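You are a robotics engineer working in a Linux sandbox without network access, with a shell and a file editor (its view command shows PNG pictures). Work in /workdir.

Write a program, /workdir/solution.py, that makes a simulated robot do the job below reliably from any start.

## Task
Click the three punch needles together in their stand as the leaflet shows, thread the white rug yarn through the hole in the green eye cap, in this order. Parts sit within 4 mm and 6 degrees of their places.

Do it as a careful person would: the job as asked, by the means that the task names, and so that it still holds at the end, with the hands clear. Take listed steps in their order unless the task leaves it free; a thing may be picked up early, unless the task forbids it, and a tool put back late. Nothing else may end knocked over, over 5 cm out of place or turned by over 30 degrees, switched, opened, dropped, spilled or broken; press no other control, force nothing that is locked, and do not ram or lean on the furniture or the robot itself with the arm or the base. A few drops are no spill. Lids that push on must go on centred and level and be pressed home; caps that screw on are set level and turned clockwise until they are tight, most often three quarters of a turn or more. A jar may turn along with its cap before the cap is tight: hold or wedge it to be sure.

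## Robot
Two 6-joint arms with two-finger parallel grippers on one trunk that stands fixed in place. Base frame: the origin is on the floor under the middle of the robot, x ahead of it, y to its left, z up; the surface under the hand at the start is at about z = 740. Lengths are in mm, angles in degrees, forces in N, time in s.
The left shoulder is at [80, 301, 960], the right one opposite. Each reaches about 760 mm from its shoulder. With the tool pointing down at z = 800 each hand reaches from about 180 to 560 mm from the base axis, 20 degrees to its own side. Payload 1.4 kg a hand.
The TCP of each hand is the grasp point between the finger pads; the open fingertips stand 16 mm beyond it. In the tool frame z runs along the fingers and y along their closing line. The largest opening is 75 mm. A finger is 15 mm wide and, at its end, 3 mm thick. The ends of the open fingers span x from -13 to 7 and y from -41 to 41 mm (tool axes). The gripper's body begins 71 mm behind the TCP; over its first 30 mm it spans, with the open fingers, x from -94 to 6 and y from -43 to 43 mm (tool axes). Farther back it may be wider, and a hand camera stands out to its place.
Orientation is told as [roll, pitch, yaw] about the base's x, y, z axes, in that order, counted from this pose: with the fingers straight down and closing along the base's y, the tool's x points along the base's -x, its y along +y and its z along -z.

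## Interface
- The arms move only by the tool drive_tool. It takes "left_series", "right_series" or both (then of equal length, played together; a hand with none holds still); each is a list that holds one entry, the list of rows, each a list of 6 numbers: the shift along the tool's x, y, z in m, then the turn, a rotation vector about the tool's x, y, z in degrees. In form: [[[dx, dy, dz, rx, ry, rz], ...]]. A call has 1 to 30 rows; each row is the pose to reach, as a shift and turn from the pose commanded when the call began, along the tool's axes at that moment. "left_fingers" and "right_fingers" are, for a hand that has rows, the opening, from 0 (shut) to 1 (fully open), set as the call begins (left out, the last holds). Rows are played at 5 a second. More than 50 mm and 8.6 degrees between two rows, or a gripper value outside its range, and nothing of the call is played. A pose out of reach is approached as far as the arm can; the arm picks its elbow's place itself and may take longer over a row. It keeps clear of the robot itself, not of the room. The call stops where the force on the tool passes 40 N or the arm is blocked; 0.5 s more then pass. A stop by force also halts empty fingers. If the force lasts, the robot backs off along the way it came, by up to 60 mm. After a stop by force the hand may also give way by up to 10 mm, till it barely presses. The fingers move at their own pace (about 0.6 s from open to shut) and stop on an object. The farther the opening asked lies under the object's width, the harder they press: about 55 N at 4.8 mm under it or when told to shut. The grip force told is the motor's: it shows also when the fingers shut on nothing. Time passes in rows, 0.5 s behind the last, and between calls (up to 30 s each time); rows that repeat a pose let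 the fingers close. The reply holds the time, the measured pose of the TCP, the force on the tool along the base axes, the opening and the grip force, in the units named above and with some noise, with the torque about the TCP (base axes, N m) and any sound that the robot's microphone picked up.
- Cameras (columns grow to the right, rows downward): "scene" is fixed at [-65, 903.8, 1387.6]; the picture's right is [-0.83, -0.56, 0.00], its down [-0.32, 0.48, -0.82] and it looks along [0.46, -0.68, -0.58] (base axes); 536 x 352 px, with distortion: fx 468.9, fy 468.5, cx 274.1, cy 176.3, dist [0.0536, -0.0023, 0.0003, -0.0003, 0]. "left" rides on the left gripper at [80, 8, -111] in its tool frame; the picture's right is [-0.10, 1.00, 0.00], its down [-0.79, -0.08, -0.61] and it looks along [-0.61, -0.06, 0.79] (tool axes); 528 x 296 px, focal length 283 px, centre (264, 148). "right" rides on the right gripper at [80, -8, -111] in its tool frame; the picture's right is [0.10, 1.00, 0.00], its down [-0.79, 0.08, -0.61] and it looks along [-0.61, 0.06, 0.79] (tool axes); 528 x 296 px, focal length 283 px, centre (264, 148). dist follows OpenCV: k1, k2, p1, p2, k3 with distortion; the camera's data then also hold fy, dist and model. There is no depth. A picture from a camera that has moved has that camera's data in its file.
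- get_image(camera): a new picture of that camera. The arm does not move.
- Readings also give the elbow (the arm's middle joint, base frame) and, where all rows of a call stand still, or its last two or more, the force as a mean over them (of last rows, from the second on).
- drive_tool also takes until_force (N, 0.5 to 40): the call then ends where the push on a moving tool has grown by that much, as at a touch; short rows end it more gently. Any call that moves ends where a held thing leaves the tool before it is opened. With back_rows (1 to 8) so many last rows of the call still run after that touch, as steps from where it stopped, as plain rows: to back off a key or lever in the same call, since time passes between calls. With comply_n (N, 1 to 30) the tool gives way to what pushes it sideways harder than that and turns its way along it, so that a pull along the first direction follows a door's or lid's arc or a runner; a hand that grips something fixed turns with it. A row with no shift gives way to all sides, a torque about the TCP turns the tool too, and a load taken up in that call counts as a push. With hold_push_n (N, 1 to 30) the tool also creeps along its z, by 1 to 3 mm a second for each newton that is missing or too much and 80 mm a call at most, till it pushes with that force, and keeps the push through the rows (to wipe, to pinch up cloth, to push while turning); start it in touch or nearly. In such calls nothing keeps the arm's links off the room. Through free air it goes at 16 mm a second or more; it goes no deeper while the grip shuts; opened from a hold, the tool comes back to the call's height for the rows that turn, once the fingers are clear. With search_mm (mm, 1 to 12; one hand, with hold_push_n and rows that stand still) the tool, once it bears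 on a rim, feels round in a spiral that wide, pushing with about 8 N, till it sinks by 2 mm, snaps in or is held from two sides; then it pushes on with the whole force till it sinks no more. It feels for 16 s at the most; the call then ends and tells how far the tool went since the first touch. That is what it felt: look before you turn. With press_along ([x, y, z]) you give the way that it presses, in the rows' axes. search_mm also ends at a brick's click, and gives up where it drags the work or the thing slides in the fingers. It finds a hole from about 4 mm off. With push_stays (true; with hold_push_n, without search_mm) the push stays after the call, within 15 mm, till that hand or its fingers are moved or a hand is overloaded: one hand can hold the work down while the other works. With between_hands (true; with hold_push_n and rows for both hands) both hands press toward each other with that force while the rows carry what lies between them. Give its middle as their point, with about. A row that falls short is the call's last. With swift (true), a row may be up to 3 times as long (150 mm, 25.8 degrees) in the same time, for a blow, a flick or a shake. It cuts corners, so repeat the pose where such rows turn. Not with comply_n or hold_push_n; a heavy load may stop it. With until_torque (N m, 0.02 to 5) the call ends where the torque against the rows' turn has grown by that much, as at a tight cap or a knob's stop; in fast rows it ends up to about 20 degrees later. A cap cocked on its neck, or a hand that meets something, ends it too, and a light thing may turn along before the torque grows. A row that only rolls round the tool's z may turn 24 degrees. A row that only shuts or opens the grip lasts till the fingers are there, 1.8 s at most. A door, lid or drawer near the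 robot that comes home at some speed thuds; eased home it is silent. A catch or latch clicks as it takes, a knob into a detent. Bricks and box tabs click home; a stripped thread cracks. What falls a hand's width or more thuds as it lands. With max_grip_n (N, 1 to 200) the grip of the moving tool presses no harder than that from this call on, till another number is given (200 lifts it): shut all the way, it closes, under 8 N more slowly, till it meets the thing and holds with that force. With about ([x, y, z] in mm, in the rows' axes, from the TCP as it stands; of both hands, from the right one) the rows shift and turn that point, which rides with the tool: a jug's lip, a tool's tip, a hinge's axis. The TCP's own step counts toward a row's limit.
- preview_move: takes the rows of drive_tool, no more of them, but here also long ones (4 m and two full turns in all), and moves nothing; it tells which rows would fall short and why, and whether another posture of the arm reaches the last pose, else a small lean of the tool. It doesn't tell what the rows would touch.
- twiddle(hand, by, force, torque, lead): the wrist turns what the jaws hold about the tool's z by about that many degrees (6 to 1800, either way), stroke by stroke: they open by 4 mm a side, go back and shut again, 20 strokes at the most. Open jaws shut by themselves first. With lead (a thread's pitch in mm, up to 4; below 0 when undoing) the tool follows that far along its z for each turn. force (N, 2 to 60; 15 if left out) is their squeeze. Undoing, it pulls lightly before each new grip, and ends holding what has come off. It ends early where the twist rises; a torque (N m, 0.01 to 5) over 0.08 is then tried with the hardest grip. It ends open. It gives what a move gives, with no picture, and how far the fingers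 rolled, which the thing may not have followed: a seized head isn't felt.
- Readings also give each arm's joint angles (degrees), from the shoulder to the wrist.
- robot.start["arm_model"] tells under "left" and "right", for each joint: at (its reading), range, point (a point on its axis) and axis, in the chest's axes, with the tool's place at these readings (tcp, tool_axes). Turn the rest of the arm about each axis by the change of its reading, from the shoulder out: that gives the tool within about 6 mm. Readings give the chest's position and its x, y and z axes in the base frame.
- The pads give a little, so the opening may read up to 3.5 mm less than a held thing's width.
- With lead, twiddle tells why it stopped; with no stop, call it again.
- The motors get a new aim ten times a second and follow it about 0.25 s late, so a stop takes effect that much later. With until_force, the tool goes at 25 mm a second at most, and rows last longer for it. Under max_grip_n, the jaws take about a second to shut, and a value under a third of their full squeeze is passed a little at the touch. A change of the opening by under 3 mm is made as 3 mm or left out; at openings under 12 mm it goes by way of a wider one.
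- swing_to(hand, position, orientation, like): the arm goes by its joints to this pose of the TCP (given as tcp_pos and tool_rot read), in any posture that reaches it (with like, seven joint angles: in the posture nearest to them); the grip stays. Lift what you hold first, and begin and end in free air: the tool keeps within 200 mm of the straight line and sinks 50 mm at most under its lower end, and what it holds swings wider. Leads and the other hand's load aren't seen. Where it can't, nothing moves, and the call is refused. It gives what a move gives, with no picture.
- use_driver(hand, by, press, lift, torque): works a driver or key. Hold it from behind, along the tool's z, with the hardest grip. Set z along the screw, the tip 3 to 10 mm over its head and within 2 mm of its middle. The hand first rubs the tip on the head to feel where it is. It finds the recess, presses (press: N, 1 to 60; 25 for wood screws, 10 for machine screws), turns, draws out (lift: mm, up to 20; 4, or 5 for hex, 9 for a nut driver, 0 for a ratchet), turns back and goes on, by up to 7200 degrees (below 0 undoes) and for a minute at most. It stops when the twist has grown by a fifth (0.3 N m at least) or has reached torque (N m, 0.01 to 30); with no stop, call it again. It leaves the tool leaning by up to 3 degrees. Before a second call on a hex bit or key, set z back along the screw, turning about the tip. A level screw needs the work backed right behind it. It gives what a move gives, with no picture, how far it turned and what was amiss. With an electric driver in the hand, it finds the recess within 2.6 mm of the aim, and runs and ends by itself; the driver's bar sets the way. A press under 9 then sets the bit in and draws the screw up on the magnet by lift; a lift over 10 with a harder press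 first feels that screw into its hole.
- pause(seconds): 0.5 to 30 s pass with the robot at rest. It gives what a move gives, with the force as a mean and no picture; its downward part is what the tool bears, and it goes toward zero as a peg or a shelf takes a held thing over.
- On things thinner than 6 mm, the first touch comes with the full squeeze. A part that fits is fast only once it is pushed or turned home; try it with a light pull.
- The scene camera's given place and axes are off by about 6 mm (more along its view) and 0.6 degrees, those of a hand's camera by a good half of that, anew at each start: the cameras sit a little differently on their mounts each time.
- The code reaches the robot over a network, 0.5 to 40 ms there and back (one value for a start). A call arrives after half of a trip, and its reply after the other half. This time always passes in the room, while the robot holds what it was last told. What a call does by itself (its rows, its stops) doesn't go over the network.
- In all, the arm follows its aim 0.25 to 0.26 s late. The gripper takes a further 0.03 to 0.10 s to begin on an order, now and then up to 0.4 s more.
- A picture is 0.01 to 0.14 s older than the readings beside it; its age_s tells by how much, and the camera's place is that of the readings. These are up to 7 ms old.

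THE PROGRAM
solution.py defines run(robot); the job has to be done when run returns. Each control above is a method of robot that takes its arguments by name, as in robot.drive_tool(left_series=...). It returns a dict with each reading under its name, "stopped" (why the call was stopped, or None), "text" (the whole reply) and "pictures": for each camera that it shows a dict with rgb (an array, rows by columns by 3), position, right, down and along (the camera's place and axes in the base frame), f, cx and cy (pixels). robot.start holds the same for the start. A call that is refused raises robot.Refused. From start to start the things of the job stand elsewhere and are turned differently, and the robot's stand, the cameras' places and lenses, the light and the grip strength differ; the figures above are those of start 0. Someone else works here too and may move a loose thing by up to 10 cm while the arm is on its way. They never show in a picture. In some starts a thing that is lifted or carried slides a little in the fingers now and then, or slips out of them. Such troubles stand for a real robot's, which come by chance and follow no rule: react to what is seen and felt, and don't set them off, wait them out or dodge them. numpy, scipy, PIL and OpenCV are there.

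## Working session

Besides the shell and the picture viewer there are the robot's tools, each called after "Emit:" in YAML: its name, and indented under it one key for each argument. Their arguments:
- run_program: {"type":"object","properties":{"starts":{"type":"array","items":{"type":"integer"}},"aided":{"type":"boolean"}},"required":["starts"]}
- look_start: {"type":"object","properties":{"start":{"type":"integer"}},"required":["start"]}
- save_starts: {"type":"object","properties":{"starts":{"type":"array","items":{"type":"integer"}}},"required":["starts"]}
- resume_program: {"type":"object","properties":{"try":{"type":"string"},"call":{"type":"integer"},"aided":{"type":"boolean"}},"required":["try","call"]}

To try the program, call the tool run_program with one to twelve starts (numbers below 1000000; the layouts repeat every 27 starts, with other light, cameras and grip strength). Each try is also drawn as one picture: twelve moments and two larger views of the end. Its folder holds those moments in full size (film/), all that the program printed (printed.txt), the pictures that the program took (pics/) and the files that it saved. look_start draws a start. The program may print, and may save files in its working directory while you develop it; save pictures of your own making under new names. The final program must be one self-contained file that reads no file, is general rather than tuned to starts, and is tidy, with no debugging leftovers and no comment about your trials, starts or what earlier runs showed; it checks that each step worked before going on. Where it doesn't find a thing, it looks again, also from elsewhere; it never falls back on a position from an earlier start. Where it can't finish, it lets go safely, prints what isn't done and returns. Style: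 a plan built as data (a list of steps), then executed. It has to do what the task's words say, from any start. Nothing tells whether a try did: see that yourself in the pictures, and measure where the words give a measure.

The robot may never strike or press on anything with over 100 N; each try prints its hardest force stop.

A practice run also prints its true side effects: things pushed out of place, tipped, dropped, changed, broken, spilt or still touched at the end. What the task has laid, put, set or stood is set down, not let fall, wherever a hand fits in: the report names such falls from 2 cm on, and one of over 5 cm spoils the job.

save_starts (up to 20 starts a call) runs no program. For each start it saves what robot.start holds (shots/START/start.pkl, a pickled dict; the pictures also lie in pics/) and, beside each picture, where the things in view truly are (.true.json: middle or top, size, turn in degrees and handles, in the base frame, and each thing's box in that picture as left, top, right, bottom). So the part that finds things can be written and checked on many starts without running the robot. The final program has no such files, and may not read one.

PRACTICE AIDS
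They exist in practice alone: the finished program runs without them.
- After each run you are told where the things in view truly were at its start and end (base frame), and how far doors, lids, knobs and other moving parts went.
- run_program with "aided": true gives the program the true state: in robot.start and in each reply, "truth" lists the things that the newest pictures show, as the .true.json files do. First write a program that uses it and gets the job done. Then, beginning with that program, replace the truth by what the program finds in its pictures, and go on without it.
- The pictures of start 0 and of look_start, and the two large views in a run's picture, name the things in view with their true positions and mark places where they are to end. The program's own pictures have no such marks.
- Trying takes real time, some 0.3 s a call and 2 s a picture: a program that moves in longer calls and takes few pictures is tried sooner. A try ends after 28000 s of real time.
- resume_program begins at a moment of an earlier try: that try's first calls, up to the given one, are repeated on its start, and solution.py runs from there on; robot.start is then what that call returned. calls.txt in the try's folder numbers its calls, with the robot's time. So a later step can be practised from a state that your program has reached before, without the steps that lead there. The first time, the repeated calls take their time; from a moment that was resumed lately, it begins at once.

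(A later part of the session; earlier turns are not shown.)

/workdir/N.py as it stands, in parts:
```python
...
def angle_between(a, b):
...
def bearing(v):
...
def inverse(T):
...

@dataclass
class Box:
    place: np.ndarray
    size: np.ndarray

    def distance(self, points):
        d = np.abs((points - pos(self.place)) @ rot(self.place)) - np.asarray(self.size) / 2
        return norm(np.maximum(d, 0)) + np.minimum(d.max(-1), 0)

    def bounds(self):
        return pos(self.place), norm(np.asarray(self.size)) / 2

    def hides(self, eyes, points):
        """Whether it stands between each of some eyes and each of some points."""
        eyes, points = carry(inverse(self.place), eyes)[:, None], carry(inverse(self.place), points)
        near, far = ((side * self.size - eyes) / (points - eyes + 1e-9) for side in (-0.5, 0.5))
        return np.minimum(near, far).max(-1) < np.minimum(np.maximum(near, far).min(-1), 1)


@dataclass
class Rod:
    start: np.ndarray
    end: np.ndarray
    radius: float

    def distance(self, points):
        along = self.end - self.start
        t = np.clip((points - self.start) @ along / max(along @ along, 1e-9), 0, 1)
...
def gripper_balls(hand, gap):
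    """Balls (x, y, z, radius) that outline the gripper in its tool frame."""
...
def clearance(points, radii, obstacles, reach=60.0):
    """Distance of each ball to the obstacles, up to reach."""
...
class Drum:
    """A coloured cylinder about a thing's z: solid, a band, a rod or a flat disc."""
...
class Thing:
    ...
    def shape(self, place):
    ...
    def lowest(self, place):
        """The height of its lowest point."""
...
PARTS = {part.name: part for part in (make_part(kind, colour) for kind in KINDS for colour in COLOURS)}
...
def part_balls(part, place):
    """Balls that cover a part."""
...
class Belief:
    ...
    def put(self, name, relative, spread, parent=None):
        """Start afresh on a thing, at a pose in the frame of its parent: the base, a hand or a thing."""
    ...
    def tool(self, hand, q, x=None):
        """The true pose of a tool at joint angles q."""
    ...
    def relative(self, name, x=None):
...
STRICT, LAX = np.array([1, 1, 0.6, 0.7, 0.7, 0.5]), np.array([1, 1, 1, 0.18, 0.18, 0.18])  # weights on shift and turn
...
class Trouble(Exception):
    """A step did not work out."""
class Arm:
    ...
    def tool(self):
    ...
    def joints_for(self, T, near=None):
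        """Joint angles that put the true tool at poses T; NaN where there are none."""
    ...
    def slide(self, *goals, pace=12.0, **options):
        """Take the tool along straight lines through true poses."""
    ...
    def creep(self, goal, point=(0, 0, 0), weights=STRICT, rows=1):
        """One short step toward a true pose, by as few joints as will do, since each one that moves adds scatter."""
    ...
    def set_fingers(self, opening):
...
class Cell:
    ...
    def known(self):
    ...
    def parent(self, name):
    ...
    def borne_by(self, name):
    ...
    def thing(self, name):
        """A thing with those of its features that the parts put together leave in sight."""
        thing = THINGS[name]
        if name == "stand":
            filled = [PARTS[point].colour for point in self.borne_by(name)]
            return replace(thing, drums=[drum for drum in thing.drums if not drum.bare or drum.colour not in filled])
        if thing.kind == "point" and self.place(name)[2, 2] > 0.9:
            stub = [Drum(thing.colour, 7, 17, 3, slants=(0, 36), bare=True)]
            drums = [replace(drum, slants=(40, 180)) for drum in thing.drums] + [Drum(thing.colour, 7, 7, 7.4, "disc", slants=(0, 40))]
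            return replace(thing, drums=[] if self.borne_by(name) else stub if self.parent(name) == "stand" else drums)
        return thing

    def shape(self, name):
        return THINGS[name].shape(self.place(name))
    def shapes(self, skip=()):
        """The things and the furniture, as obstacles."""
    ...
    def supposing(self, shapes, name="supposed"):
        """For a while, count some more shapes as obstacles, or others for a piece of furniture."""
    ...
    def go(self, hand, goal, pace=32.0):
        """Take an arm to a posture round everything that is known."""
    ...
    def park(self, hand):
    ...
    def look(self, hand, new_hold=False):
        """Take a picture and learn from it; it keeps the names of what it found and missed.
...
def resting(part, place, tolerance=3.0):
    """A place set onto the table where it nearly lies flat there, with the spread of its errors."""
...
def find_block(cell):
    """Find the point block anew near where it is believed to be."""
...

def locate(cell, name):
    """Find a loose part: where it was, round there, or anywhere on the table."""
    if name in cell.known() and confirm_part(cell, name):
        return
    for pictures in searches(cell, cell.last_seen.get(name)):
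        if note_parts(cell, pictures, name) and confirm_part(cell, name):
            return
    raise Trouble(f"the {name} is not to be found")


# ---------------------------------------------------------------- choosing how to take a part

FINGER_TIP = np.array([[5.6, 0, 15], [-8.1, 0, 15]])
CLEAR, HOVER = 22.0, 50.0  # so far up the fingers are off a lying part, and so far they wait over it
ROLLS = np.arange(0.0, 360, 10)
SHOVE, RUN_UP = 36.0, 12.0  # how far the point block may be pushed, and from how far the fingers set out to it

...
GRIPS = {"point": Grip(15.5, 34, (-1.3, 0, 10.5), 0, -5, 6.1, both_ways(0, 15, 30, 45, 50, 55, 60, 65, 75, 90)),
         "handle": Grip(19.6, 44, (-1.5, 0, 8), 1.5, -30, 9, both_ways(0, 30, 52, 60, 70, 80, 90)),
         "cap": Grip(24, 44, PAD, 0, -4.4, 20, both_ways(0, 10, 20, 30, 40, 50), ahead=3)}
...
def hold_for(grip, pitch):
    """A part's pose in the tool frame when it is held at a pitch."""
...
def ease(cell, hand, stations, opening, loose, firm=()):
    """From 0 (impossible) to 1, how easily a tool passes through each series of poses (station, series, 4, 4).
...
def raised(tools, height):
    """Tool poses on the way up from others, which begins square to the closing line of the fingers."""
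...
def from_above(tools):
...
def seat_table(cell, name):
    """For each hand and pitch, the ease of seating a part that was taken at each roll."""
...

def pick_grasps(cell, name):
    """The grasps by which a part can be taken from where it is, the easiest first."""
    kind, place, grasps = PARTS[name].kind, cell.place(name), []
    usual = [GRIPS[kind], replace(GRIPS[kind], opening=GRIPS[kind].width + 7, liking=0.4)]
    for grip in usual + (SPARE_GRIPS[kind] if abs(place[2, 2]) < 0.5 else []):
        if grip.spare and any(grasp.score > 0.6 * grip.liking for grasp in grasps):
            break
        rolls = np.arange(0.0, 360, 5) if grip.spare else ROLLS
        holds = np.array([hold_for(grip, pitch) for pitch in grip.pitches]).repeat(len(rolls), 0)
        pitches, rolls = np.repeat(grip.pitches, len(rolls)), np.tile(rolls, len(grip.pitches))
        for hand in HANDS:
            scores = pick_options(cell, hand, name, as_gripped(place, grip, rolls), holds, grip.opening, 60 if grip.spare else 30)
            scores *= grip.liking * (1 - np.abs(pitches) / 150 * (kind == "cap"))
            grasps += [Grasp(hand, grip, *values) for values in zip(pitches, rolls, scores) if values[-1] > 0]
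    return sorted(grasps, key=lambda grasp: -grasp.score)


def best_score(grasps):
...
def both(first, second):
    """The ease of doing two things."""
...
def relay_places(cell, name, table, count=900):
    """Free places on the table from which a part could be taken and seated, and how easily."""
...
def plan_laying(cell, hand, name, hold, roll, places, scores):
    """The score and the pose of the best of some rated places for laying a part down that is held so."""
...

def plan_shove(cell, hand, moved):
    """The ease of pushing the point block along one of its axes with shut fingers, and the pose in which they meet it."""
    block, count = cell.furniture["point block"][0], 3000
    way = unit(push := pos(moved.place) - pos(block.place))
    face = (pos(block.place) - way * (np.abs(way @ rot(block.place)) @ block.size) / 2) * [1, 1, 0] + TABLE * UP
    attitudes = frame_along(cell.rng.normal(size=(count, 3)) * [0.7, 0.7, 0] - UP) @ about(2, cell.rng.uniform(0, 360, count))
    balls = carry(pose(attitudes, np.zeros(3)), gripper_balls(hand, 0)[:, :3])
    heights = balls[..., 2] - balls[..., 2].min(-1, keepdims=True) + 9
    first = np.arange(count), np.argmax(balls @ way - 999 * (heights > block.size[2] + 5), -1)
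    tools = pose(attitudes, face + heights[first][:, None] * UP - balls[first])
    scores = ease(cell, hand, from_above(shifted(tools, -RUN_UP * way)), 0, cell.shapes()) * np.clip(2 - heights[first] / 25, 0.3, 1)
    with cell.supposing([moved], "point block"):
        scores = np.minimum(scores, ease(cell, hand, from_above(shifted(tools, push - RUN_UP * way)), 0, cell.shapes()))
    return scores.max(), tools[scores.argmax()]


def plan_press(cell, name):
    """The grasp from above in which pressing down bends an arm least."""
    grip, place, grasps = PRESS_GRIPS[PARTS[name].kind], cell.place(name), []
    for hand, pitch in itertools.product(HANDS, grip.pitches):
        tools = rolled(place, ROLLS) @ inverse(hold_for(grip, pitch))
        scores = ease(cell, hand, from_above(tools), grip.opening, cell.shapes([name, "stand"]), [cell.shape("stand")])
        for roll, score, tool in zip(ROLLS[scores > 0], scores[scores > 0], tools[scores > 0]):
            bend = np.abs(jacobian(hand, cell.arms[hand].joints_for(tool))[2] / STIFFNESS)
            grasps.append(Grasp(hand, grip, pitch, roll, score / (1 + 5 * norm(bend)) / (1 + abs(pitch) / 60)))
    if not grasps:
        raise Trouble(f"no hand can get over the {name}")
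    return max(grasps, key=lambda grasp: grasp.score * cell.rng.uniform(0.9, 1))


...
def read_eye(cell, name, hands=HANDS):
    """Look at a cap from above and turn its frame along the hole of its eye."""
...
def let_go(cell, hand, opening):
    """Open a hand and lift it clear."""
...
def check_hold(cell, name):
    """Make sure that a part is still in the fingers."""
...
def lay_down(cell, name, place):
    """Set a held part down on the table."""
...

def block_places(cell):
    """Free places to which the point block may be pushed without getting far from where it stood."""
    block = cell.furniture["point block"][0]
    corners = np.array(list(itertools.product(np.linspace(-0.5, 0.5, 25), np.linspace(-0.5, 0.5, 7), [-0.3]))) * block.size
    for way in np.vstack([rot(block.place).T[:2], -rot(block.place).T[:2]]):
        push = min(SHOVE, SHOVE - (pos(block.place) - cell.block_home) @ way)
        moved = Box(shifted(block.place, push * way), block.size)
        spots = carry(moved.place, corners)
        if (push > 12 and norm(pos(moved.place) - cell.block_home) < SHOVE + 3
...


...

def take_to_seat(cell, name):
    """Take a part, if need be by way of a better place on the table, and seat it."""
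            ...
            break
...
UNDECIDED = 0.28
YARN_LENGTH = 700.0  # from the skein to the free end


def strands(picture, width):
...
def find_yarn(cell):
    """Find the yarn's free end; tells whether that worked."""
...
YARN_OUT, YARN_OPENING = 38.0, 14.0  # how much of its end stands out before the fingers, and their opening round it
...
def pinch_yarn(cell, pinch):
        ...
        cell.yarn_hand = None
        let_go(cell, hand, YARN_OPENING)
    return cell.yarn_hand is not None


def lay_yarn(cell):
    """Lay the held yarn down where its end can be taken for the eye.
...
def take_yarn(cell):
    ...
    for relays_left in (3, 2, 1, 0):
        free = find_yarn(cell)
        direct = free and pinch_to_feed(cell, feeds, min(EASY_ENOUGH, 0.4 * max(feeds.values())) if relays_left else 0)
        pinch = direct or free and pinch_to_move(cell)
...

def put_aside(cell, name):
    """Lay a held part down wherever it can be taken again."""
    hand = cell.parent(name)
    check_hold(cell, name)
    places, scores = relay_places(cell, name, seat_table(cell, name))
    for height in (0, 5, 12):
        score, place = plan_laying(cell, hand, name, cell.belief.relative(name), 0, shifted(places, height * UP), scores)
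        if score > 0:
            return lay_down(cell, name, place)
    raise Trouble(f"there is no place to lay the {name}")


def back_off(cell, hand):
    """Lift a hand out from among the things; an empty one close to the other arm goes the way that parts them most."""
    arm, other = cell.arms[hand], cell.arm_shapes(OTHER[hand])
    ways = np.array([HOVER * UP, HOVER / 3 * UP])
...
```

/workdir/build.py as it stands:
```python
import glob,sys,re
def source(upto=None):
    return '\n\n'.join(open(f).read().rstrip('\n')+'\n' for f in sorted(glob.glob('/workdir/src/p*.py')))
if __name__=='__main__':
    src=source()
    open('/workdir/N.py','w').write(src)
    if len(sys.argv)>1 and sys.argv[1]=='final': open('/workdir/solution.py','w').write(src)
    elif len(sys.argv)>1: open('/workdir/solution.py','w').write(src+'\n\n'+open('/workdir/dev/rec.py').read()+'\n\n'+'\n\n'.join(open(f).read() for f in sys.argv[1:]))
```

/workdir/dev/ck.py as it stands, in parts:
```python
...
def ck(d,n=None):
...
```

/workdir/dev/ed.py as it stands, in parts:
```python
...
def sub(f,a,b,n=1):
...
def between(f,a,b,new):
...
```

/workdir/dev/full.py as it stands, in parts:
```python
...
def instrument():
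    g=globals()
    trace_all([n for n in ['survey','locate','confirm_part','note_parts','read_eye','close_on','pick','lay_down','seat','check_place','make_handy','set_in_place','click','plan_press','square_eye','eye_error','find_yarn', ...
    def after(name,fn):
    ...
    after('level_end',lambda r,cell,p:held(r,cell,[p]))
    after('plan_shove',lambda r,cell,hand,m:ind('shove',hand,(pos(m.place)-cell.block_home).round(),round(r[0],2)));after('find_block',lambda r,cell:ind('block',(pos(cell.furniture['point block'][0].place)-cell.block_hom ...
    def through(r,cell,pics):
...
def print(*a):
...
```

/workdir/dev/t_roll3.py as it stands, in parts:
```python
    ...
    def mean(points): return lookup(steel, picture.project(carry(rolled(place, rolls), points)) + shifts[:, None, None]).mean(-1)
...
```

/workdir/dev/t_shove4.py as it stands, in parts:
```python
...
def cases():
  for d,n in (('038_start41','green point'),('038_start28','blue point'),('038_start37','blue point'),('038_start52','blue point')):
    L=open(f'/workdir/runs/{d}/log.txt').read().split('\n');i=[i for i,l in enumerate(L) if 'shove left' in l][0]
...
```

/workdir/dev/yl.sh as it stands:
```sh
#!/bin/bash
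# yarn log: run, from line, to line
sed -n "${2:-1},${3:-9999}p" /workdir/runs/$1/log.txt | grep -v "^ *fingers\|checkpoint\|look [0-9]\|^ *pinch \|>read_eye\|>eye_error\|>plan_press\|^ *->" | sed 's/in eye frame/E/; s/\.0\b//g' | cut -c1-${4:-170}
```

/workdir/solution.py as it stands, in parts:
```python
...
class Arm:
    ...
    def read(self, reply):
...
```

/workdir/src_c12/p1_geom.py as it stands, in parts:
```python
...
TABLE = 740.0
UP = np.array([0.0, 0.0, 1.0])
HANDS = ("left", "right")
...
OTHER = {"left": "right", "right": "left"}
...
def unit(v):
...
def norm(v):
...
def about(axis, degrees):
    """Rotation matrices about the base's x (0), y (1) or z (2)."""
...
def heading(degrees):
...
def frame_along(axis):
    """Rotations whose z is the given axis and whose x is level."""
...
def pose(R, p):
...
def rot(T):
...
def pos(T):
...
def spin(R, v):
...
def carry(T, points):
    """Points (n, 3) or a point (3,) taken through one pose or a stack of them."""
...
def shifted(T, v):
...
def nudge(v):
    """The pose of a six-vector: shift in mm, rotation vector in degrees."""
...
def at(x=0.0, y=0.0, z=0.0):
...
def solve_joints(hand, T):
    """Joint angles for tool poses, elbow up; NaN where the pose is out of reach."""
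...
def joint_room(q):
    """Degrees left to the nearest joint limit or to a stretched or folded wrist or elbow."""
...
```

```bash
cd /workdir && cp -r src src_c13 && cat > /tmp/e1.py <<'EOF'
import sys; sys.path.insert(0,'/workdir/dev')
from ed import *
between('p7','        if thing.kind == "point" and self.place(name)[2, 2] > 0.9:','        return thing\n\n    def shape(','''        if self.parent(name) == "stand":
            stub = [Drum(thing.colour, 7, 17, 3, slants=(0, 36), bare=True)]
            return replace(thing, drums=[] if self.borne_by(name) else stub)
''')
between('p9','def plan_shove(','def plan_press(','''@dataclass
class Shove:
    """A way to push a thing along the table with shut fingers."""
    hand: str
    push: np.ndarray
    tool: np.ndarray  # where the fingers meet it
    score: float


def plan_shove(cell, hand, name, shape, push, count=10000):
    """The easiest way for a hand to push a thing of some shape by its middle."""
    way, middle, reaches = unit(push), pos(shape.place), np.arange(100.0)
    face, top = middle - way * reaches[shape.distance(middle - reaches[:, None] * way) < 0.5].max(), 2 * (middle[2] - TABLE)
    attitudes = frame_along(cell.rng.normal(size=(count, 3)) * [1, 1, 0] - UP) @ about(2, cell.rng.uniform(0, 360, count))
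    balls = carry(pose(attitudes, np.zeros(3)), gripper_balls(hand, 0)[:, :3])
    heights = balls[..., 2] - balls[..., 2].min(-1, keepdims=True) + min(0.4 * top, 9)
    first = np.arange(count), np.argmax(balls @ way - 999 * (heights > 1.1 * top), -1)
    tools = pose(attitudes, face * [1, 1, 0] + (TABLE + heights[first])[:, None] * UP - balls[first])
    scores = np.clip(2 - heights[first] / 25, 0.3, 1) * np.minimum(-1.4 * attitudes[:, 2, 2], 1)
    for gone in (0 * push, push):
        obstacles = [*cell.shapes([name]), replace(shape, place=shifted(shape.place, gone))]
        live = np.flatnonzero(scores > 0)
        scores[live] = np.minimum(scores[live], ease(cell, hand, from_above(shifted(tools[live], gone - RUN_UP * way)), 0, obstacles))
    return Shove(hand, push, tools[scores.argmax()], scores.max())


''')
sub('p9','''def pick_grasps(cell, name):
    """The grasps by which a part can be taken from where it is, the easiest first."""
    kind, place, grasps = PARTS[name].kind, cell.place(name), []''','''def pick_grasps(cell, name, shift=np.zeros(3)):
    """The grasps by which a part can be taken from where it is, or from so far off, the easiest first."""
    kind, place, grasps = PARTS[name].kind, shifted(cell.place(name), shift), []''')
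sub('p9','# how far the point block may be pushed, and from how far the fingers set out to it','# how far a thing may be pushed, and from how far the fingers set out to it')
between('pa','def block_places(','def take_to_seat(','''def shove(cell, way):
    """Come down behind a thing with shut fingers and push it along."""
    arm, back, end = cell.arms[way.hand], -RUN_UP * unit(way.push), shifted(way.tool, way.push)
    cell.park(OTHER[way.hand])
    arm.set_fingers(0)
    cell.go(way.hand, arm.joints_for(raised(shifted(way.tool, back), HOVER)))
    cell.look(way.hand)
    arm.slide(*from_above(shifted(way.tool, back))[1::-1])
    arm.slide(end, free=False, pace=4)
    for _ in range(3):
        arm.creep(end, FINGER_TIP.mean(0), LAX, 4)
    arm.slide(*from_above(shifted(end, back)))


def best_shove(cell, name, shape, gains):
    """Of some pushes, each with the ease of a grasp after it, the one that is best all in all; None if none is easy."""
    offers = [(plan_shove(cell, hand, name, shape, push), later) for push, later in gains for hand in HANDS]
    offers = [(both(2 * way.score, later), way) for way, later in offers if way.score > 0.05]
    return max(offers, key=lambda offer: offer[0], default=(0, None))[1]


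def block_pushes(cell):
    """Pushes that take the point block to a free place not far from where it stood, and its shape there."""
    block = cell.furniture["point block"][0]
    corners = np.array(list(itertools.product(np.linspace(-0.5, 0.5, 25), np.linspace(-0.5, 0.5, 7), [-0.3]))) * block.size
    for way in np.vstack([rot(block.place).T[:2], -rot(block.place).T[:2]]):
        length = min(SHOVE, SHOVE - (pos(block.place) - cell.block_home) @ way)
        moved = Box(shifted(block.place, length * way), block.size)
        spots = carry(moved.place, corners)
        if (length > 12 and norm(pos(moved.place) - cell.block_home) < SHOVE + 3
                and clearance(spots[block.distance(spots) > 4], 0, cell.shapes(["point block"])).min() > 0):
            yield length * way, moved


def shove_block(cell, name, present):
    """Push the point block a little aside, if that makes a part beside it much easier to take; tells whether it did."""
    block, gains = cell.furniture["point block"][0], []
    if present > 0.15 or block.distance(pos(cell.place(name))) > 140:
        return False
    for push, moved in block_pushes(cell):
        with cell.supposing([moved], "point block"):
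            gains.append((push, best_score(pick_grasps(cell, name))))
    if way := best_shove(cell, "point block", block, [gain for gain in gains if gain[1] > 2 * present]):
        moved = Box(shifted(block.place, way.push), block.size)
        cell.furniture["point block"] = [block, moved]
        shove(cell, way)
        cell.furniture["point block"] = [moved]
        find_block(cell)
    return bool(way)


def shove_part(cell, name, present):
    """Push a part that the fingers can hardly get round to where they can; tells whether it did."""
    if present > 0.02:
        return False
    balls, gains = part_balls(PARTS[name], cell.place(name)), []
    for push in SHOVE * heading(np.arange(0, 360, 30)):
        if clearance(balls[:, :3] + [[push / 2], [push]], balls[:, 3], cell.shapes([name])).min() > -3:
            gains.append((push, best_score(pick_grasps(cell, name, push)) + 0.01 * (push[0] < -SHOVE / 3)))
    gains = sorted((gain for gain in gains if gain[1] > 2 * present), key=lambda gain: -gain[1])
    if way := best_shove(cell, name, cell.shape(name), gains[:5]):
        shove(cell, way)
        cell.belief.put(name, *resting(PARTS[name], shifted(cell.place(name), way.push)))
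    return bool(way)


''')
sub('pa','''        locate(cell, name)
        if PARTS[name].kind == "cap":
            read_eye(cell, name)
        grasps, table = pick_grasps(cell, name), seat_table(cell, name)
        for _ in range(2):
            if not shove_block(cell, name, grasps):
                break
            locate(cell, name)
            grasps = pick_grasps(cell, name)
        if not grasps:
            raise Trouble(f"no hand can get at the {name}")
''','''        grasps, table = get_at(cell, name), seat_table(cell, name)
''')
sub('pa','def take_to_seat(','''def get_at(cell, name):
    """Find a loose part and, if need be, make room round it; gives the grasps by which it can be taken."""
    for shoves_left in (2, 1, 0):
        locate(cell, name)
        if PARTS[name].kind == "cap":
            read_eye(cell, name)
        grasps, may_shove = pick_grasps(cell, name), shoves_left and pos(cell.place(name))[2] < TABLE + 30
        if not (may_shove and any(action(cell, name, best_score(grasps)) for action in (shove_block, shove_part))):
            break
    if not grasps:
        raise Trouble(f"no hand can get at the {name}")
    return grasps


def take_to_seat(''')
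between('pd','def put_aside(','def back_off(','''def put_aside(cell, name):
    """Lay a held part down wherever it can be taken again, as flat and as low as its hold allows."""
    hand = cell.parent(name)
    check_hold(cell, name)
    flat, scores = relay_places(cell, name, seat_table(cell, name))
    for tilt, height in ((0, 0), (0, 5), (0, 12), (35, 0), (45, 0), (60, 0)):
        places = flat @ nudge([0, 0, 0, -tilt, 0, 0])
        places = shifted(places, np.maximum(TABLE - PARTS[name].lowest(places), height)[:, None] * UP)
        score, place = plan_laying(cell, hand, name, cell.belief.relative(name), 0, places, scores)
        if score > 0:
            return lay_down(cell, name, place)
    raise Trouble(f"there is no place to lay the {name}")


''')
sub('pc','''    let_go(cell, hand, YARN_OPENING)


def fit_to_feed''','''    let_go(cell, hand, YARN_OPENING)
    back_off(cell, hand)


def fit_to_feed''')
sub('pc','''        free = find_yarn(cell)
''','''        with cell.supposing([LOOSE_YARN]):
            free = find_yarn(cell)
''')
sub('pb','''YARN_LENGTH = 700.0  # from the skein to the free end
''','''YARN_LENGTH = 700.0  # from the skein to the free end
LOOSE_YARN = Box(at(500, 100, TABLE), np.array([900, 1400, 44]))  # its loops may stand up from the table
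''')
sub('dev/full.py',"after('plan_shove',lambda r,cell,hand,m:ind('shove',hand,(pos(m.place)-cell.block_home).round(),round(r[0],2)))","after('plan_shove',lambda r,cell,hand,n,sh,push:ind('shove',hand,n,push.round(),round(r.score,2)))")
sub('dev/full.py',"'shove_block','make_room'","'shove','get_at','push_in'")
EOF
python3 /tmp/e1.py && python3 build.py && grep -n "def nudge" -A8 src/p1_geom.py && grep -n "def shifted" -A6 src/p1_geom.py && cat dev/t_why.py | head -30; sed -n 1,14p dev/full.py | cut -c1-220; dev/yl.sh 039_start68 0 400 160 | tail -30
```

```text
120:def nudge(v):
121-    """The pose of a six-vector: shift in mm, rotation vector in degrees."""
122-    v = np.asarray(v, float)
123-    return pose(turn(v[..., 3:]), v[..., :3])
124-
125-
126-def offset_of(reference, T):
127-    """The six-vector that nudges reference into T."""
128-    D = inverse(reference) @ T
112:def shifted(T, v):
113-    return pose(rot(T), pos(T) + v)
114-
115-
116-def rolled(place, degrees):
117-    return place @ pose(about(2, degrees), np.zeros(3))
118-
from ck import *
def cell_of(d):
    c=pickle.load(open(f'/workdir/runs/{d}/cell.pkl','rb'))
    for a in c.arms.values(): a.motor=PARK.copy()
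    return c
def why(c,n,top=4):
    kind,place=PARTS[n].kind,c.place(n);rows=[]
    print(n,pos(place).round(),'axis',round(bearing(place[:3,2])),round(angle_between(place[:3,2],UP)))
    obs={k:[c.shape(k)] for k in c.known() if k!=n}|c.furniture
    for hand,grip in itertools.product(HANDS,[GRIPS[kind]]+SPARE_GRIPS[kind]):
        for pitch in grip.pitches:
            tools=as_gripped(place,grip,ROLLS)@inverse(hold_for(grip,pitch));lev=np.clip(1-np.abs(tools[:,2,1])/.866,0,1)
            q=c.arms[hand].joints_for(from_above(tools));jr=joint_room(q).min(0)
            balls=gripper_balls(hand,grip.opening);wanted=np.concatenate([np.clip(2.4-0.08*balls[:,2],1.2,10),np.full(12,20)])
            for k in np.flatnonzero((lev>0)&(jr>-1)):
                P,R=c.arm_balls(hand,q[:,k],balls);worst=(9,'',0,0)
                for name,sh in obs.items():
                    cl=clearance(P,R,sh,40);s=cl/(wanted+5)+.1;j=np.unravel_index(s.argmin(),s.shape)
                    worst=min(worst,(s.min(),name,j[1]-len(balls),cl.min()))
                t=(1.4*c.rooms(hand,q[:,k],[],balls,21)/wanted-.4).min(0);tb=t.argmin();t=t.min()
                rows.append((min(jr[k]/16-.1,worst[0],t,1)*(lev[k] if min(jr[k]/16-.1,worst[0],t)>0 else 1),hand,grip.width,grip.depth,grip.skew,pitch,ROLLS[k],jr[k],q[0,k].round(),(round(t,2).item(),balls[tb,:3].round().tolist() if tb<len(balls) else tb-len(balls)),worst,grip.liking))
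    for r in sorted(rows,key=lambda r:-r[0])[:top]: print('   %.2f %s w%s d%s k%s p%s r%.0f jr%.0f'%r[:8],r[8],'tab',r[9],'obs %.2f %s b%d %.0fmm'%r[10],'like %.2f'%r[11])
if __name__=='__main__':
    c=cell_of(sys.argv[1])
    for n in sys.argv[2:]: why(c,n)
def show_line(cell,pics,lines,tag,centre):
    ims=[]
    for p in pics:
        u=np.round(np.clip(p.project(centre),0,p.size)).astype(int);h=int(np.clip(55*p.f[0]/norm(p.local(centre)),30,130));s=270/(2*h)
        im=cv2.copyMakeBorder(p.rgb.clip(0,255).astype(np.uint8)[...,::-1],300,300,300,300,0)
        im=cv2.resize(im[u[1]+300-h:u[1]+300+h,u[0]+300-h:u[0]+300+h],(270,270),interpolation=cv2.INTER_CUBIC)
        for P,c in zip(lines,((0,0,255),(255,0,0))):
            for v in p.project(P[::2]): cv2.circle(im,tuple(int(x) for x in np.round(np.clip((v-u+h+.5)*s-.5,-999,999))),1,c,-1)
        ims.append(im)
    SHOT[0]+=1;cv2.imwrite(f'y{SHOT[0]:03d}_{tag}.jpg',np.hstack(ims))
CELL=[None]
def yarn_truth(cell):
    t=truth_of(cell,'white rug yarn');c=truth_of(cell,'green cap')
    return '' if not(t and c) else f"capyaw {c['yaw']:.0f} tip {np.round(np.array(t['corners'][2])-c['centre'])}" if 'corners' in t else ''sed: -e expression #1, char 6: invalid usage of line address 0
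```

```bash
cd /workdir && dev/yl.sh 039_start68 1 400 160 | tail -30; ls runs/039_start68/ck_* runs/039_start78/ck_* | head -30; cat dev/looks.py | head -40
```

```text
PRINT Could not put the red point in its place: no hand can get at the red point
>recover [call 267]
>check_support red point [call 270]
>set_in_place red point [call 270]
  >locate red point [call 270]
    >confirm_part red point [call 270]
      >note_parts red point [call 275]
  >shove_block red point [call 275]
  TROUBLE no hand can get at the red point
PRINT Could not put the red point in its place: no hand can get at the red point
>recover [call 275]
>check_support red point [call 277]
>set_in_place red point [call 277]
  >locate red point [call 277]
    >confirm_part red point [call 277]
      >note_parts red point [call 282]
  >shove_block red point [call 282]
  TROUBLE no hand can get at the red point
PRINT Could not put the red point in its place: no hand can get at the red point
>recover [call 282]
>check_support red point [call 284]
>set_in_place red point [call 284]
  >locate red point [call 284]
    >confirm_part red point [call 284]
      >note_parts red point [call 289]
  >shove_block red point [call 289]
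  TROUBLE no hand can get at the red point
PRINT Could not put the red point in its place: no hand can get at the red point
>recover [call 289]
END calls 292 cpu 107 fails 6 left 29 ['put the red point in its place']
runs/039_start68/ck_0060.pkl
runs/039_start68/ck_0161.pkl
runs/039_start68/ck_0228.pkl
runs/039_start68/ck_0256.pkl
runs/039_start68/ck_0263.pkl
runs/039_start68/ck_0270.pkl
runs/039_start68/ck_0277.pkl
runs/039_start68/ck_0284.pkl
runs/039_start78/ck_0060.pkl
runs/039_start78/ck_0140.pkl
runs/039_start78/ck_0253.pkl
runs/039_start78/ck_0330.pkl
runs/039_start78/ck_0392.pkl
runs/039_start78/ck_0505.pkl
runs/039_start78/ck_0620.pkl
runs/039_start78/ck_0730.pkl
from load import *
import N
class Un(pickle.Unpickler):
    def persistent_load(self,k): return None if k=='robot' else getattr(N,k[6:])
class FakeArm: pass
def looks(d):
    f=open(f'/workdir/runs/{d}/looks.pkl','rb')
    while True:
        try: k,n,B,p,furn,gaps,T=Un(f).load()
        except EOFError: return
        for h in HANDS:
            if (h,'stretch') not in B.slots: B.renew((h,'stretch'),*ARM_ERRORS['stretch'][::-1])
        cell=Cell.__new__(Cell);cell.belief=B;cell.furniture=furn;cell.arms={};cell.yarn_fold=None;cell.rng=np.random.default_rng(0)
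        for h in HANDS:
            a=FakeArm();a.q=p.postures[h];a.gap=gaps[h];a.tool=B.tool(h,a.q);cell.arms[h]=a
        p.rgb=p.rgb.astype(np.float32);p.after=p.place;cell.situate(p)
        yield k,n,cell,p,{t['name']:t for t in T or []}
def crop(p,point,half=22,scale=5,pts=None,col=(0,255,255)):
    u=np.round(p.project(point)).astype(int);im=cv2.copyMakeBorder(p.rgb.clip(0,255).astype(np.uint8)[...,::-1],200,200,200,200,0)
    im=cv2.resize(im[u[1]+200-half:u[1]+200+half,u[0]+200-half:u[0]+200+half],None,fx=scale,fy=scale,interpolation=cv2.INTER_CUBIC)
    if pts is not None:
        for v in p.project(pts): cv2.circle(im,tuple(int(x) for x in np.round((v-u+half+.5)*scale-.5)),1,col,-1)
    return im
```

```bash
cd /workdir/dev && export OMP_NUM_THREADS=1 OPENBLAS_NUM_THREADS=1 && cat > t_rake.py <<'EOF'
from ck import *
import time
c=ck('039_start68',284);n='red point'
print(pos(c.place(n)).round(),bearing(c.place(n)[:3,2]), best_score(pick_grasps(c,n)))
old=N.plan_shove
def ps(*a,**k):
    t=time.time();r=old(*a,**k);print(r.hand,r.push.round(),round(r.score,2),'tip',carry(r.tool,FINGER_TIP.mean(0)).round(),'z',r.tool[:3,2].round(2),'y',r.tool[:3,1].round(2),round(time.time()-t,1));return r
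N.plan_shove=ps
N.shove=lambda c,w:print('SHOVE',w.hand,w.push.round(),w.score)
for push in SHOVE*heading(np.arange(0,360,30)): print(push.round(),round(best_score(pick_grasps(c,n,push)),3))
t=time.time();print(N.shove_part(c,n,0),time.time()-t)
print(best_score(pick_grasps(c,n)))
print(N.shove_part(c,n,0))
print(best_score(pick_grasps(c,n)))
EOF
timeout 550 python3 t_rake.py
```

```text
[752. 196. 748.] 15.078214839151736 0
[36.  0.  0.] 0
[31. 18.  0.] 0
[18. 31.  0.] 0
[ 0. 36.  0.] 0.039
[-18.  31.   0.] 0.106
[-31.  18.   0.] 0.14
[-36.   0.   0.] 0.147
[-31. -18.   0.] 0.071
[-18. -31.   0.] 0
[ -0. -36.   0.] 0
[ 18. -31.   0.] 0
[ 31. -18.   0.] 0
left [-36.   0.   0.] 0.0 tip [769. 193. 752.] z [-0.88 -0.18 -0.45] y [-0.25 -0.62  0.74] 0.5
right [-36.   0.   0.] 0.0 tip [766. 194. 756.] z [-0.7  -0.   -0.72] y [-0.34  0.89  0.32] 0.4
left [-31.  18.   0.] 0.0 tip [781. 187. 749.] z [ 0.5   0.45 -0.74] y [-0.59 -0.45 -0.67] 0.4
right [-31.  18.   0.] 0.0 tip [921. 165. 761.] z [ 0.9   0.09 -0.42] y [0.15 0.85 0.5 ] 0.4
left [-18.  31.   0.] 0.0 tip [758. 178. 750.] z [ 0.58 -0.   -0.81] y [-0.75  0.4  -0.53] 0.4
right [-18.  31.   0.] 0.0 tip [788. 304. 775.] z [ 0.12  0.79 -0.61] y [ 0.99 -0.09  0.07] 0.4
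left [-31. -18.   0.] 0.0 tip [774. 205. 748.] z [-0.05 -0.38 -0.92] y [ 0.15 -0.92  0.37] 0.4
right [-31. -18.   0.] 0.0 tip [830. 157. 751.] z [ 0.76 -0.53 -0.38] y [-0.1   0.48 -0.87] 0.4
left [ 0. 36.  0.] 0.0 tip [760. 176. 751.] z [ 0.59 -0.39 -0.71] y [0.8  0.19 0.56] 0.4
right [ 0. 36.  0.] 0.0 tip [747. 180. 751.] z [-0.69  0.02 -0.73] y [ 0.59 -0.57 -0.57] 0.4
False 40.362101316452026
0
left [-36.   0.   0.] 0.0 tip [842. 291. 757.] z [ 0.19  0.73 -0.66] y [ 0.55 -0.63 -0.55] 0.5
right [-36.   0.   0.] 0.0 tip [772. 194. 750.] z [-0.37 -0.42 -0.83] y [ 0.2  -0.91  0.37] 0.4
left [-31.  18.   0.] 0.0 tip [761. 184. 751.] z [-0.78 -0.13 -0.61] y [ 0.59 -0.47 -0.65] 0.4
right [-31.  18.   0.] 0.0 tip [767. 193. 750.] z [-0.38 -0.12 -0.92] y [-0.55  0.83  0.12] 0.4
left [-18.  31.   0.] 0.0 tip [755. 183. 753.] z [-0.76  0.48 -0.44] y [ 0.5  -0.02 -0.87] 0.4
right [-18.  31.   0.] 0.0 tip [765. 310. 764.] z [ 0.16  0.72 -0.67] y [0.95 0.08 0.31] 0.4
left [-31. -18.   0.] 0.0 tip [770. 204. 751.] z [-0.57  0.29 -0.77] y [0.31 0.94 0.12] 0.4
right [-31. -18.   0.] 0.0 tip [768. 207. 751.] z [-0.35 -0.46 -0.82] y [ 0.43 -0.85  0.3 ] 0.4
left [ 0. 36.  0.] 0.13 tip [760. 174. 752.] z [ 0.77 -0.42 -0.49] y [0.64 0.43 0.63] 0.4
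right [ 0. 36.  0.] 0.0 tip [646. 151. 795.] z [-0.79 -0.41 -0.46] y [-0.26  0.9  -0.36] 0.4
SHOVE left [ 0. 36.  0.] 0.13376284803455193
True
0.039013271481435574
```

```bash
cd /workdir && cat > /tmp/e2.py <<'EOF'
import sys; sys.path.insert(0,'/workdir/dev')
from ed import *
between('p9','def plan_shove(','    balls = carry(pose(attitudes','''def plan_shove(cell, hand, name, shape, push, count=100000):
    """The easiest way for a hand to push a thing of some shape by its middle."""
    way, middle, reaches = unit(push), pos(shape.place), np.arange(100.0)
    face, top = middle - way * reaches[shape.distance(middle - reaches[:, None] * way) < 0.5].max(), 2 * (middle[2] - TABLE)
    attitudes = frame_along(cell.rng.normal(size=(count, 3)) * [1, 1, 0] - UP) @ about(2, cell.rng.uniform(0, 360, count))
    rooms = joint_room(solve_joints(hand, pose(attitudes, face - RUN_UP * way - spin(attitudes, FINGER_TIP.mean(0)))))
    attitudes = attitudes[np.argsort(rooms <= 0, kind="stable")[:6000]]
''')
sub('p9','first = np.arange(count), np.argmax','first = np.arange(len(balls)), np.argmax')
EOF
python3 /tmp/e2.py && grep -n "def joint_room" -A6 src/p1_geom.py && python3 build.py && cd dev && export OMP_NUM_THREADS=1 OPENBLAS_NUM_THREADS=1 && sed -i '/^for push in SHOVE/d' t_rake.py && timeout 550 python3 t_rake.py
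```

```text
211:def joint_room(q):
212-    """Degrees left to the nearest joint limit or to a stretched or folded wrist or elbow."""
213-    low = np.maximum(JOINT_LOW, [-110, -60, 27, -88, 8, -118])
214-    high = np.minimum(JOINT_HIGH, [110, 118, 170, 88, 172, 118])
215-    return np.nan_to_num(np.minimum((q - low) * [1, 1, 0.5, 1, 1, 1], high - q).min(-1), nan=-99.0)
[752. 196. 748.] 15.078214839151736 0
left [-36.   0.   0.] 0.0 tip [833. 177. 752.] z [ 0.86 -0.32 -0.39] y [0.5  0.42 0.76] 0.4
right [-36.   0.   0.] 0.0 tip [781. 198. 751.] z [ 0.6  0.1 -0.8] y [-0.45  0.87 -0.23] 0.3
left [-31.  18.   0.] 0.0 tip [787. 176. 749.] z [ 0.77  0.17 -0.62] y [-0.57 -0.28 -0.77] 0.3
right [-31.  18.   0.] 0.0 tip [787. 175. 750.] z [ 0.24 -0.75 -0.62] y [-0.06 -0.65  0.76] 0.3
left [-18.  31.   0.] 0.0 tip [775. 179. 750.] z [ 0.76 -0.39 -0.52] y [-0.3   0.5  -0.81] 0.3
right [-18.  31.   0.] 0.0 tip [720.  84. 797.] z [-0.38 -0.81 -0.44] y [-0.88  0.47 -0.11] 0.3
left [-31. -18.   0.] 0.0 tip [891. 244. 766.] z [ 0.88 -0.13 -0.45] y [ 0.34 -0.48  0.81] 0.3
right [-31. -18.   0.] 0.0 tip [763. 210. 749.] z [ 0.09 -0.37 -0.92] y [-0.94 -0.34  0.04] 0.3
left [ 0. 36.  0.] 0.21 tip [763. 177. 752.] z [ 0.87 -0.19 -0.45] y [0.47 0.53 0.71] 0.3
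right [ 0. 36.  0.] 0.0 tip [749. 167. 749.] z [-0.64 -0.4  -0.66] y [-0.57 -0.33  0.75] 0.3
SHOVE left [ 0. 36.  0.] 0.2125433082503337
True 37.80703043937683
0.039013271481435574
left [-36.   0.   0.] 0.0 tip [803. 218. 750.] z [ 0.78  0.25 -0.57] y [-0.47 -0.37 -0.8 ] 0.3
right [-36.   0.   0.] 0.0 tip [773. 233. 749.] z [-0.02  0.35 -0.94] y [0.61 0.75 0.27] 0.3
left [-31.  18.   0.] 0.0 tip [780. 217. 749.] z [ 0.67  0.24 -0.71] y [-0.62 -0.34 -0.7 ] 0.3
right [-31.  18.   0.] 0.0 tip [767. 230. 751.] z [ 0.05  0.59 -0.81] y [-0.77  0.53  0.34] 0.3
left [-31. -18.   0.] 0.0 tip [788. 257. 749.] z [ 0.78 -0.1  -0.62] y [ 0.6  -0.16  0.78] 0.3
right [-31. -18.   0.] 0.0 tip [661. 279. 801.] z [-0.79  0.47 -0.41] y [0.32 0.87 0.38] 0.3
left [-18.  31.   0.] 0.3 tip [771. 207. 749.] z [ 0.77 -0.4  -0.49] y [ 0.39 -0.3   0.87] 0.3
right [-18.  31.   0.] 0.0 tip [751. 220. 749.] z [-0.36  0.62 -0.7 ] y [ 0.39 -0.58 -0.71] 0.3
left [-18. -31.   0.] 0.61 tip [764. 251. 752.] z [ 0.88 -0.2  -0.44] y [0.48 0.39 0.79] 0.4
right [-18. -31.   0.] 0.0 tip [754. 247. 751.] z [-0.68 -0.18 -0.71] y [-0.38 -0.74  0.55] 0.3
SHOVE left [-18.  31.   0.] 0.2980806704511737
True
0.1104799989919481
```

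```bash
cd /workdir/dev && export OMP_NUM_THREADS=1 OPENBLAS_NUM_THREADS=1 && cat > t_aside.py <<'EOF'
from ck import *
import time
c=ck('039_start78',140);n='blue point'
print(c.known(),[c.parent(x) for x in c.known()])
N.check_hold=lambda *a:None
def ld(c,n,place): print('  lay',pos(place).round(),'tilt',round(angle_between(place[:3,2],UP)),'lowest',round(PARTS[n].lowest(place)-TABLE,1),'tool z',(place@inverse(c.belief.relative(n)))[:3,2].round(2))
N.lay_down=ld
for n in ('blue point','red handle','green cap'):
  g=GRIPS[PARTS[n].kind]
  for pitch in (0,15,-30,50):
    P=c.place(n);c.belief.put(n,hold_for(g,pitch),(1,0.4,1,.7,3,.01),'left')
    t=time.time();print(n,pitch)
    try: N.put_aside(c,n)
    except Trouble as e: print('  ',e)
    c.belief.put(n,*resting(PARTS[n],P))
EOF
timeout 550 python3 t_aside.py; cat smoke.py | head -50
```

```text
['stand', 'red point', 'blue point', 'green point', 'red handle', 'blue handle', 'green handle', 'red cap', 'blue cap', 'green cap'] [None, None, 'left', None, None, None, None, None, None, None]
blue point 0
  lay [544. 345. 763.] tilt 55 lowest 0.0 tool z [ 0.12  0.81 -0.57]
blue point 15
  lay [548. 346. 763.] tilt 55 lowest 0.0 tool z [ 0.07  0.64 -0.77]
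blue point -30
  lay [546. 385. 763.] tilt 55 lowest 0.0 tool z [ 0.11  0.41 -0.91]
blue point 50
  lay [544. 345. 748.] tilt 90 lowest 0.0 tool z [-0.03  0.64 -0.77]
red handle 0
  lay [533. 382. 772.] tilt 58 lowest 0.0 tool z [ 0.84  0.   -0.54]
red handle 15
  lay [564.  69. 772.] tilt 58 lowest 0.0 tool z [-0.05 -0.67 -0.74]
red handle -30
  lay [543. 378. 772.] tilt 58 lowest 0.0 tool z [ 0.21 -0.41 -0.89]
red handle 50
  lay [569.  87. 753.] tilt 92 lowest 0.0 tool z [ 0.12 -0.66 -0.74]
green cap 0
  lay [345. 131. 747.] tilt 0 lowest 0.0 tool z [ 0.  0. -1.]
green cap 15
  lay [345.  98. 747.] tilt 0 lowest 0.0 tool z [ 0.07 -0.25 -0.97]
green cap -30
  lay [346. 265. 747.] tilt 0 lowest 0.0 tool z [ 0.19 -0.46 -0.87]
green cap 50
  lay [348. 147. 747.] tilt 0 lowest 0.0 tool z [ 0.73 -0.22 -0.64]
from t_pinches import *
import t_shove,N,copy
for k,n,c0,P,T in looks('037_start26'): break
def send(a,aims,**o):
    a.aim=aims[-1].copy();a.motor=a.aim-np.clip(a.aim-a.motor,-DEAD_BAND,DEAD_BAND);a.force=np.zeros(3);a.snaps+=1
    for k,v in o.items():
        if k.endswith('fingers'): a.gap=v*75 if v or a.grip is None else a.grip.width
def snap(c,h):
    p=copy.copy(P);p.camera=h;p.maps={};p.gap,p.postures=c.arms[h].gap,c.postures;c.situate(p);return p
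def look(c,h,new_hold=False):
    p=snap(c,h);p.found={n:0 for n in c.known()};p.missed=[];return p
Arm.send=send;Cell.look=look
fy=N.find_yarn
N.find_yarn=lambda c:True;N.locate=lambda c,n:None;N.read_eye=lambda *a:True
le=N.level_end;N.level_end=lambda c,p:(le(c,p),STRAIGHT_END)[1];he=N.held_end;N.held_end=lambda c,p,e:(he(c,p,e),STRAIGHT_END)[1]
te=N.through_eye;CNT=[0]
def through(c,p):
    te(c,p);CNT[0]+=1;e=pos(eye_of(c));return [e+np.arange(0,36+30*(CNT[0]>1),2)[:,None]*c.threaded,e-np.arange(0,60,2)[:,None]*unit(c.threaded+UP)]
N.through_eye=through
def prep(c):
    c.__dict__.update(block_home=pos(c.furniture["point block"][0].place),clicked=set(),yarn_hand=None,threaded=None,held=None,stand_misses=0,yarn_fold=None,rng=np.random.default_rng(0))
    c.yarn_map=YarnMap(c)
    for a in c.arms.values(): a.aim=a.motor.copy();a.grip=None;a.bumps=[];a.slack=np.zeros(6);a.force=np.zeros(3);a.opening=a.gap;a.snaps=0
    return c
if __name__=='__main__':
    c=prep(done_cell(int(sys.argv[1])));t=time.time()
    take_yarn(c);print(c.pinch,time.time()-t)
    lay_yarn(c);print(c.yarn[0],time.time()-t)
    take_yarn(c);print(c.pinch,time.time()-t)
    feed_yarn(c);print(c.threaded,time.time()-t)
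    draw_yarn(c);print(c.threaded,time.time()-t)
    check_yarn(c);recover(c)
    try: print(fy(c),time.time()-t);c.yarn_map.outermost(c)
    except Trouble as e: print(e)
```

```bash
cd /workdir/dev && export OMP_NUM_THREADS=1 OPENBLAS_NUM_THREADS=1 && (timeout 500 python3 smoke.py 2 2>&1 | tail -15) & cd /workdir/dev && export OMP_NUM_THREADS=1 OPENBLAS_NUM_THREADS=1 && cat smoke2.py && timeout 500 python3 smoke2.py 2>&1 | tail -30; wait
```

```text
from smoke import *
import t_shove4
for d,c,n in t_shove4.cases():
    prep(c);t=time.time()
    try: take_to_seat(c,n)
    except Trouble as e: print(e)
    print(d,pos(c.furniture['point block'][0].place)-c.block_home,c.is_seated(n),time.time()-t)
Pinch(hand='right', out=np.float64(38.0), side=1, angles=array([-6.5, -1.2,  3.3]), score=np.float64(0.8920013366878894), leash=np.float64(463.4), tail=np.float64(38.0)) 3.2547569274902344
[ 379.54 -182.53  741.5 ] 5.240859031677246
Pinch(hand='right', out=np.float64(38.0), side=1, angles=array([ 0., -0., -0.]), score=np.float64(1.0), leash=np.float64(463.4), tail=np.float64(38.0)) 8.457931756973267
[-1.    0.02 -0.  ] 17.251506567001343
[-1.    0.02 -0.  ] 30.849685430526733
True 43.59127116203308
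038_start41 [-36.     0.46   0.  ] True 29.457050323486328
038_start28 [ -3.04 -35.87   0.  ] True 18.619876861572266
038_start37 [  2.29 -35.93   0.  ] True 13.83909296989441
038_start52 [-36.   0.   0.] True 9.34416127204895
```

```bash
cd /workdir/runs && for r in 033 034 035 036 037 038 039; do for d in ${r}_*; do [ -f $d/printed.txt ] && grep -h "^Could not\|^While\|^Not done" $d/printed.txt | head -8 | sed "s/^/$d /" | cut -c1-150; done; done | grep -v "Not done" | awk '{k=$0; c[k]++; if(c[k]==1) o[++n]=k} END{for(i=1;i<=n;i++) print c[o[i]], o[i]}' | tail -90
```

```text
(no output)
```

```bash
cd /workdir/runs && ls -d 0* | cut -c1-3 | uniq -c | tail -14 | tr '\n' ' '; for d in 03[3-9]_*; do [ -f $d/log.txt ] && grep -h "^PRINT Could not\|^PRINT While" $d/log.txt | head -8 | sed "s/^PRINT/$d/" | cut -c1-150; done | awk '{k=$0; c[k]++; if(c[k]==1) o[++n]=k} END{for(i=1;i<=n;i++) print c[o[i]], o[i]}' | tail -90
```

```text
      1 024       1 025       1 026       1 027       2 029       2 030       2 031       1 032       6 033       3 034      12 035       1 037      12 038      12 039 2 033_start9 Could not put the green cap in its place: the fingers did not shut on the green cap
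2 033_start9 Could not push the yarn into the green eye: the yarn has slipped in the fingers
1 033_start9 Could not draw the yarn through the green eye: something is in the way of the left hand
2 033_start9 Could not take the end of the yarn: the end of the yarn is not where it was
1 034_start1 Could not look the table over: the right arm stopped short
1 034_start1 Could not put the blue point in its place: the left arm stopped short
6 034_start1 Could not take the end of the yarn: the end of the yarn cannot be taken
1 034_start2 Could not check the threaded eye: the eye of the green cap does not come square
1 034_start9 Could not put the blue point in its place: the blue point does not go on
4 034_start9 Could not put the green point in its place: something is in the way of the left hand
1 034_start9 Could not put the green point in its place: the green point does not go on
1 034_start9 Could not draw the yarn through the green eye: no free way for the right arm
1 035_start1 Could not look the table over: the right arm stopped short
1 035_start1 Could not put the blue point in its place: no hand can both take and seat the blue point
1 035_start1 Could not put the blue handle in its place: something is in the way of the right hand
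1 035_start1 Could not put the blue handle in its place: the right arm stopped short
1 035_start1 Could not put the red handle in its place: the red handle does not sit in the fingers as it did
3 035_start1 Could not put the blue handle in its place: the blue handle is not to be found
1 035_start10 Could not put the red point in its place: the right arm cannot reach there
6 035_start10 Could not put the blue point in its place: no hand can get at the blue point
1 035_start11 Could not put the green point in its place: the green point is not where it should be
5 035_start11 Could not put the green point in its place: the green point is not to be found
6 035_start14 Could not put the green point in its place: no hand can get at the green point
1 035_start15 Could not put the blue point in its place: the fingers did not shut on the blue point
1 035_start15 Could not take the end of the yarn: the end of the yarn cannot be taken
1 035_start15 Could not take the end of the yarn: the right arm stopped short
2 035_start16 Could not push the yarn into the green eye: no free way for the left arm
1 035_start16 Could not draw the yarn through the green eye: the yarn has come out of the eye
4 035_start16 Could not push the yarn into the green eye: the yarn has slipped in the fingers
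1 035_start16 Could not take the end of the yarn: the end of the yarn cannot be taken
3 035_start17 Could not push the yarn into the green eye: the yarn has slipped in the fingers
1 035_start20 Could not put the blue point in its place: the blue point does not go on
1 035_start20 Could not put the red point in its place: the left arm stopped short
1 035_start20 Could not put the green handle in its place: the green handle is not where it should be
1 035_start20 Could not put the green handle in its place: the green handle does not sit in the fingers as it did
1 035_start20 Could not push the yarn into the green eye: the right arm stopped short
3 035_start20 Could not push the yarn into the green eye: the yarn has slipped in the fingers
1 035_start21 Could not push the yarn into the green eye: the yarn has slipped in the fingers
1 035_start21 Could not take the end of the yarn: the end of the yarn cannot be taken
2 035_start23 Could not lay the blue cap handy: the blue cap is not to be found
1 035_start26 Could not take the end of the yarn: the end of the yarn cannot be taken
4 035_start26 Could not push the yarn into the green eye: the yarn has slipped in the fingers
2 035_start26 Could not take the end of the yarn: the end of the yarn is not to be found
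1 035_start26 Could not take the end of the yarn: the left arm stopped short
1 035_start8 Could not put the blue point in its place: the left arm cannot reach there
1 035_start8 Could not put the green handle in its place: the fingers did not shut on the green handle
1 035_start8 Could not draw the yarn through the green eye: the right arm stopped short
1 035_start8 While clearing the right hand: no free way for the right arm
1 035_start8 Could not draw the yarn through the green eye: the yarn has come out of the eye
1 035_start8 Could not take the end of the yarn: the left arm stopped short
2 035_start8 Could not take the end of the yarn: the end of the yarn cannot be taken
4 037_start26 Could not push the yarn into the green eye: the yarn does not go into the eye
1 037_start26 Could not take the end of the yarn: the end of the yarn is not to be found
1 037_start26 Could not take the end of the yarn: something is in the way of the left hand
1 038_start28 Could not see that the yarn stays in the green eye: the yarn has slid back
1 038_start28 Could not draw the yarn through the green eye: the yarn is not in the eye
1 038_start28 Could not take the end of the yarn: the end of the yarn is not to be found
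4 038_start29 Could not click the red cap home: the red cap did not click
2 038_start35 Could not look the table over: the right arm stopped short
1 038_start35 Could not push the yarn into the green eye: the yarn does not go into the eye
5 038_start35 Could not take the end of the yarn: the end of the yarn cannot be taken
1 038_start37 Could not put the blue point in its place: the left arm cannot reach there
1 038_start37 Could not put the blue point in its place: the blue point is not where it should be
1 038_start37 Could not take the end of the yarn: the end of the yarn cannot be taken
1 038_start40 Could not put the red point in its place: no hand can both take and seat the red point
6 038_start41 Could not put the green point in its place: something is in the way of the left hand
1 038_start41 Could not put the red point in its place: something is in the way of the left hand
1 038_start46 Could not look the table over: the stand is not to be found
1 038_start46 Could not draw the yarn through the green eye: the yarn is not in the eye
1 038_start46 Could not take the end of the yarn: the end of the yarn is not to be found
1 038_start46 Could not take the end of the yarn: the end of the yarn cannot be taken
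1 038_start47 Could not draw the yarn through the green eye: the green cap is not where it should be
1 038_start47 Could not draw the yarn through the green eye: the yarn cannot be drawn far enough through the eye
1 038_start51 Could not draw the yarn through the green eye: the yarn is not in the eye
1 038_start51 Could not draw the yarn through the green eye: the stand is not where it was
1 038_start52 Could not put the red point in its place: the left arm cannot reach there
1 038_start52 Could not take the end of the yarn: the end of the yarn cannot be taken
1 039_start59 Could not look the table over: the stand is not to be found
1 039_start59 Could not put the red point in its place: the red point is not where it should be
1 039_start63 Could not put the green point in its place: the green point is not where it should be
1 039_start63 Could not put the green point in its place: the green point does not sit in the fingers as it did
1 039_start64 Could not take the end of the yarn: something is in the way of the right hand
1 039_start66 Could not put the green point in its place: the green point is not where it should be
6 039_start68 Could not put the red point in its place: no hand can get at the red point
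1 039_start76 Could not look the table over: the stand is not to be found
1 039_start76 Could not draw the yarn through the green eye: the yarn is not in the eye
4 039_start76 Could not take the end of the yarn: the yarn is not to be found
1 039_start78 Could not put the blue point in its place: the blue point does not sit in the fingers as it did
3 039_start78 While clearing the left hand: there is no place to lay the blue point
4 039_start78 Could not put the blue point in its place: the blue point is not to be found
```

```bash
cd /workdir && cp -r src src_c14 && python3 build.py dev/trace.py dev/full.py && python3 -c "import ast;ast.parse(open('solution.py').read())" && grep -n "CAP" dev/full.py | head -3 | cut -c1-200
```

```text
48:            if cell.robot.n>CAP: raise RuntimeError('cap')
55:CAP=1350;PLANNED=[[]];real_run=run
```

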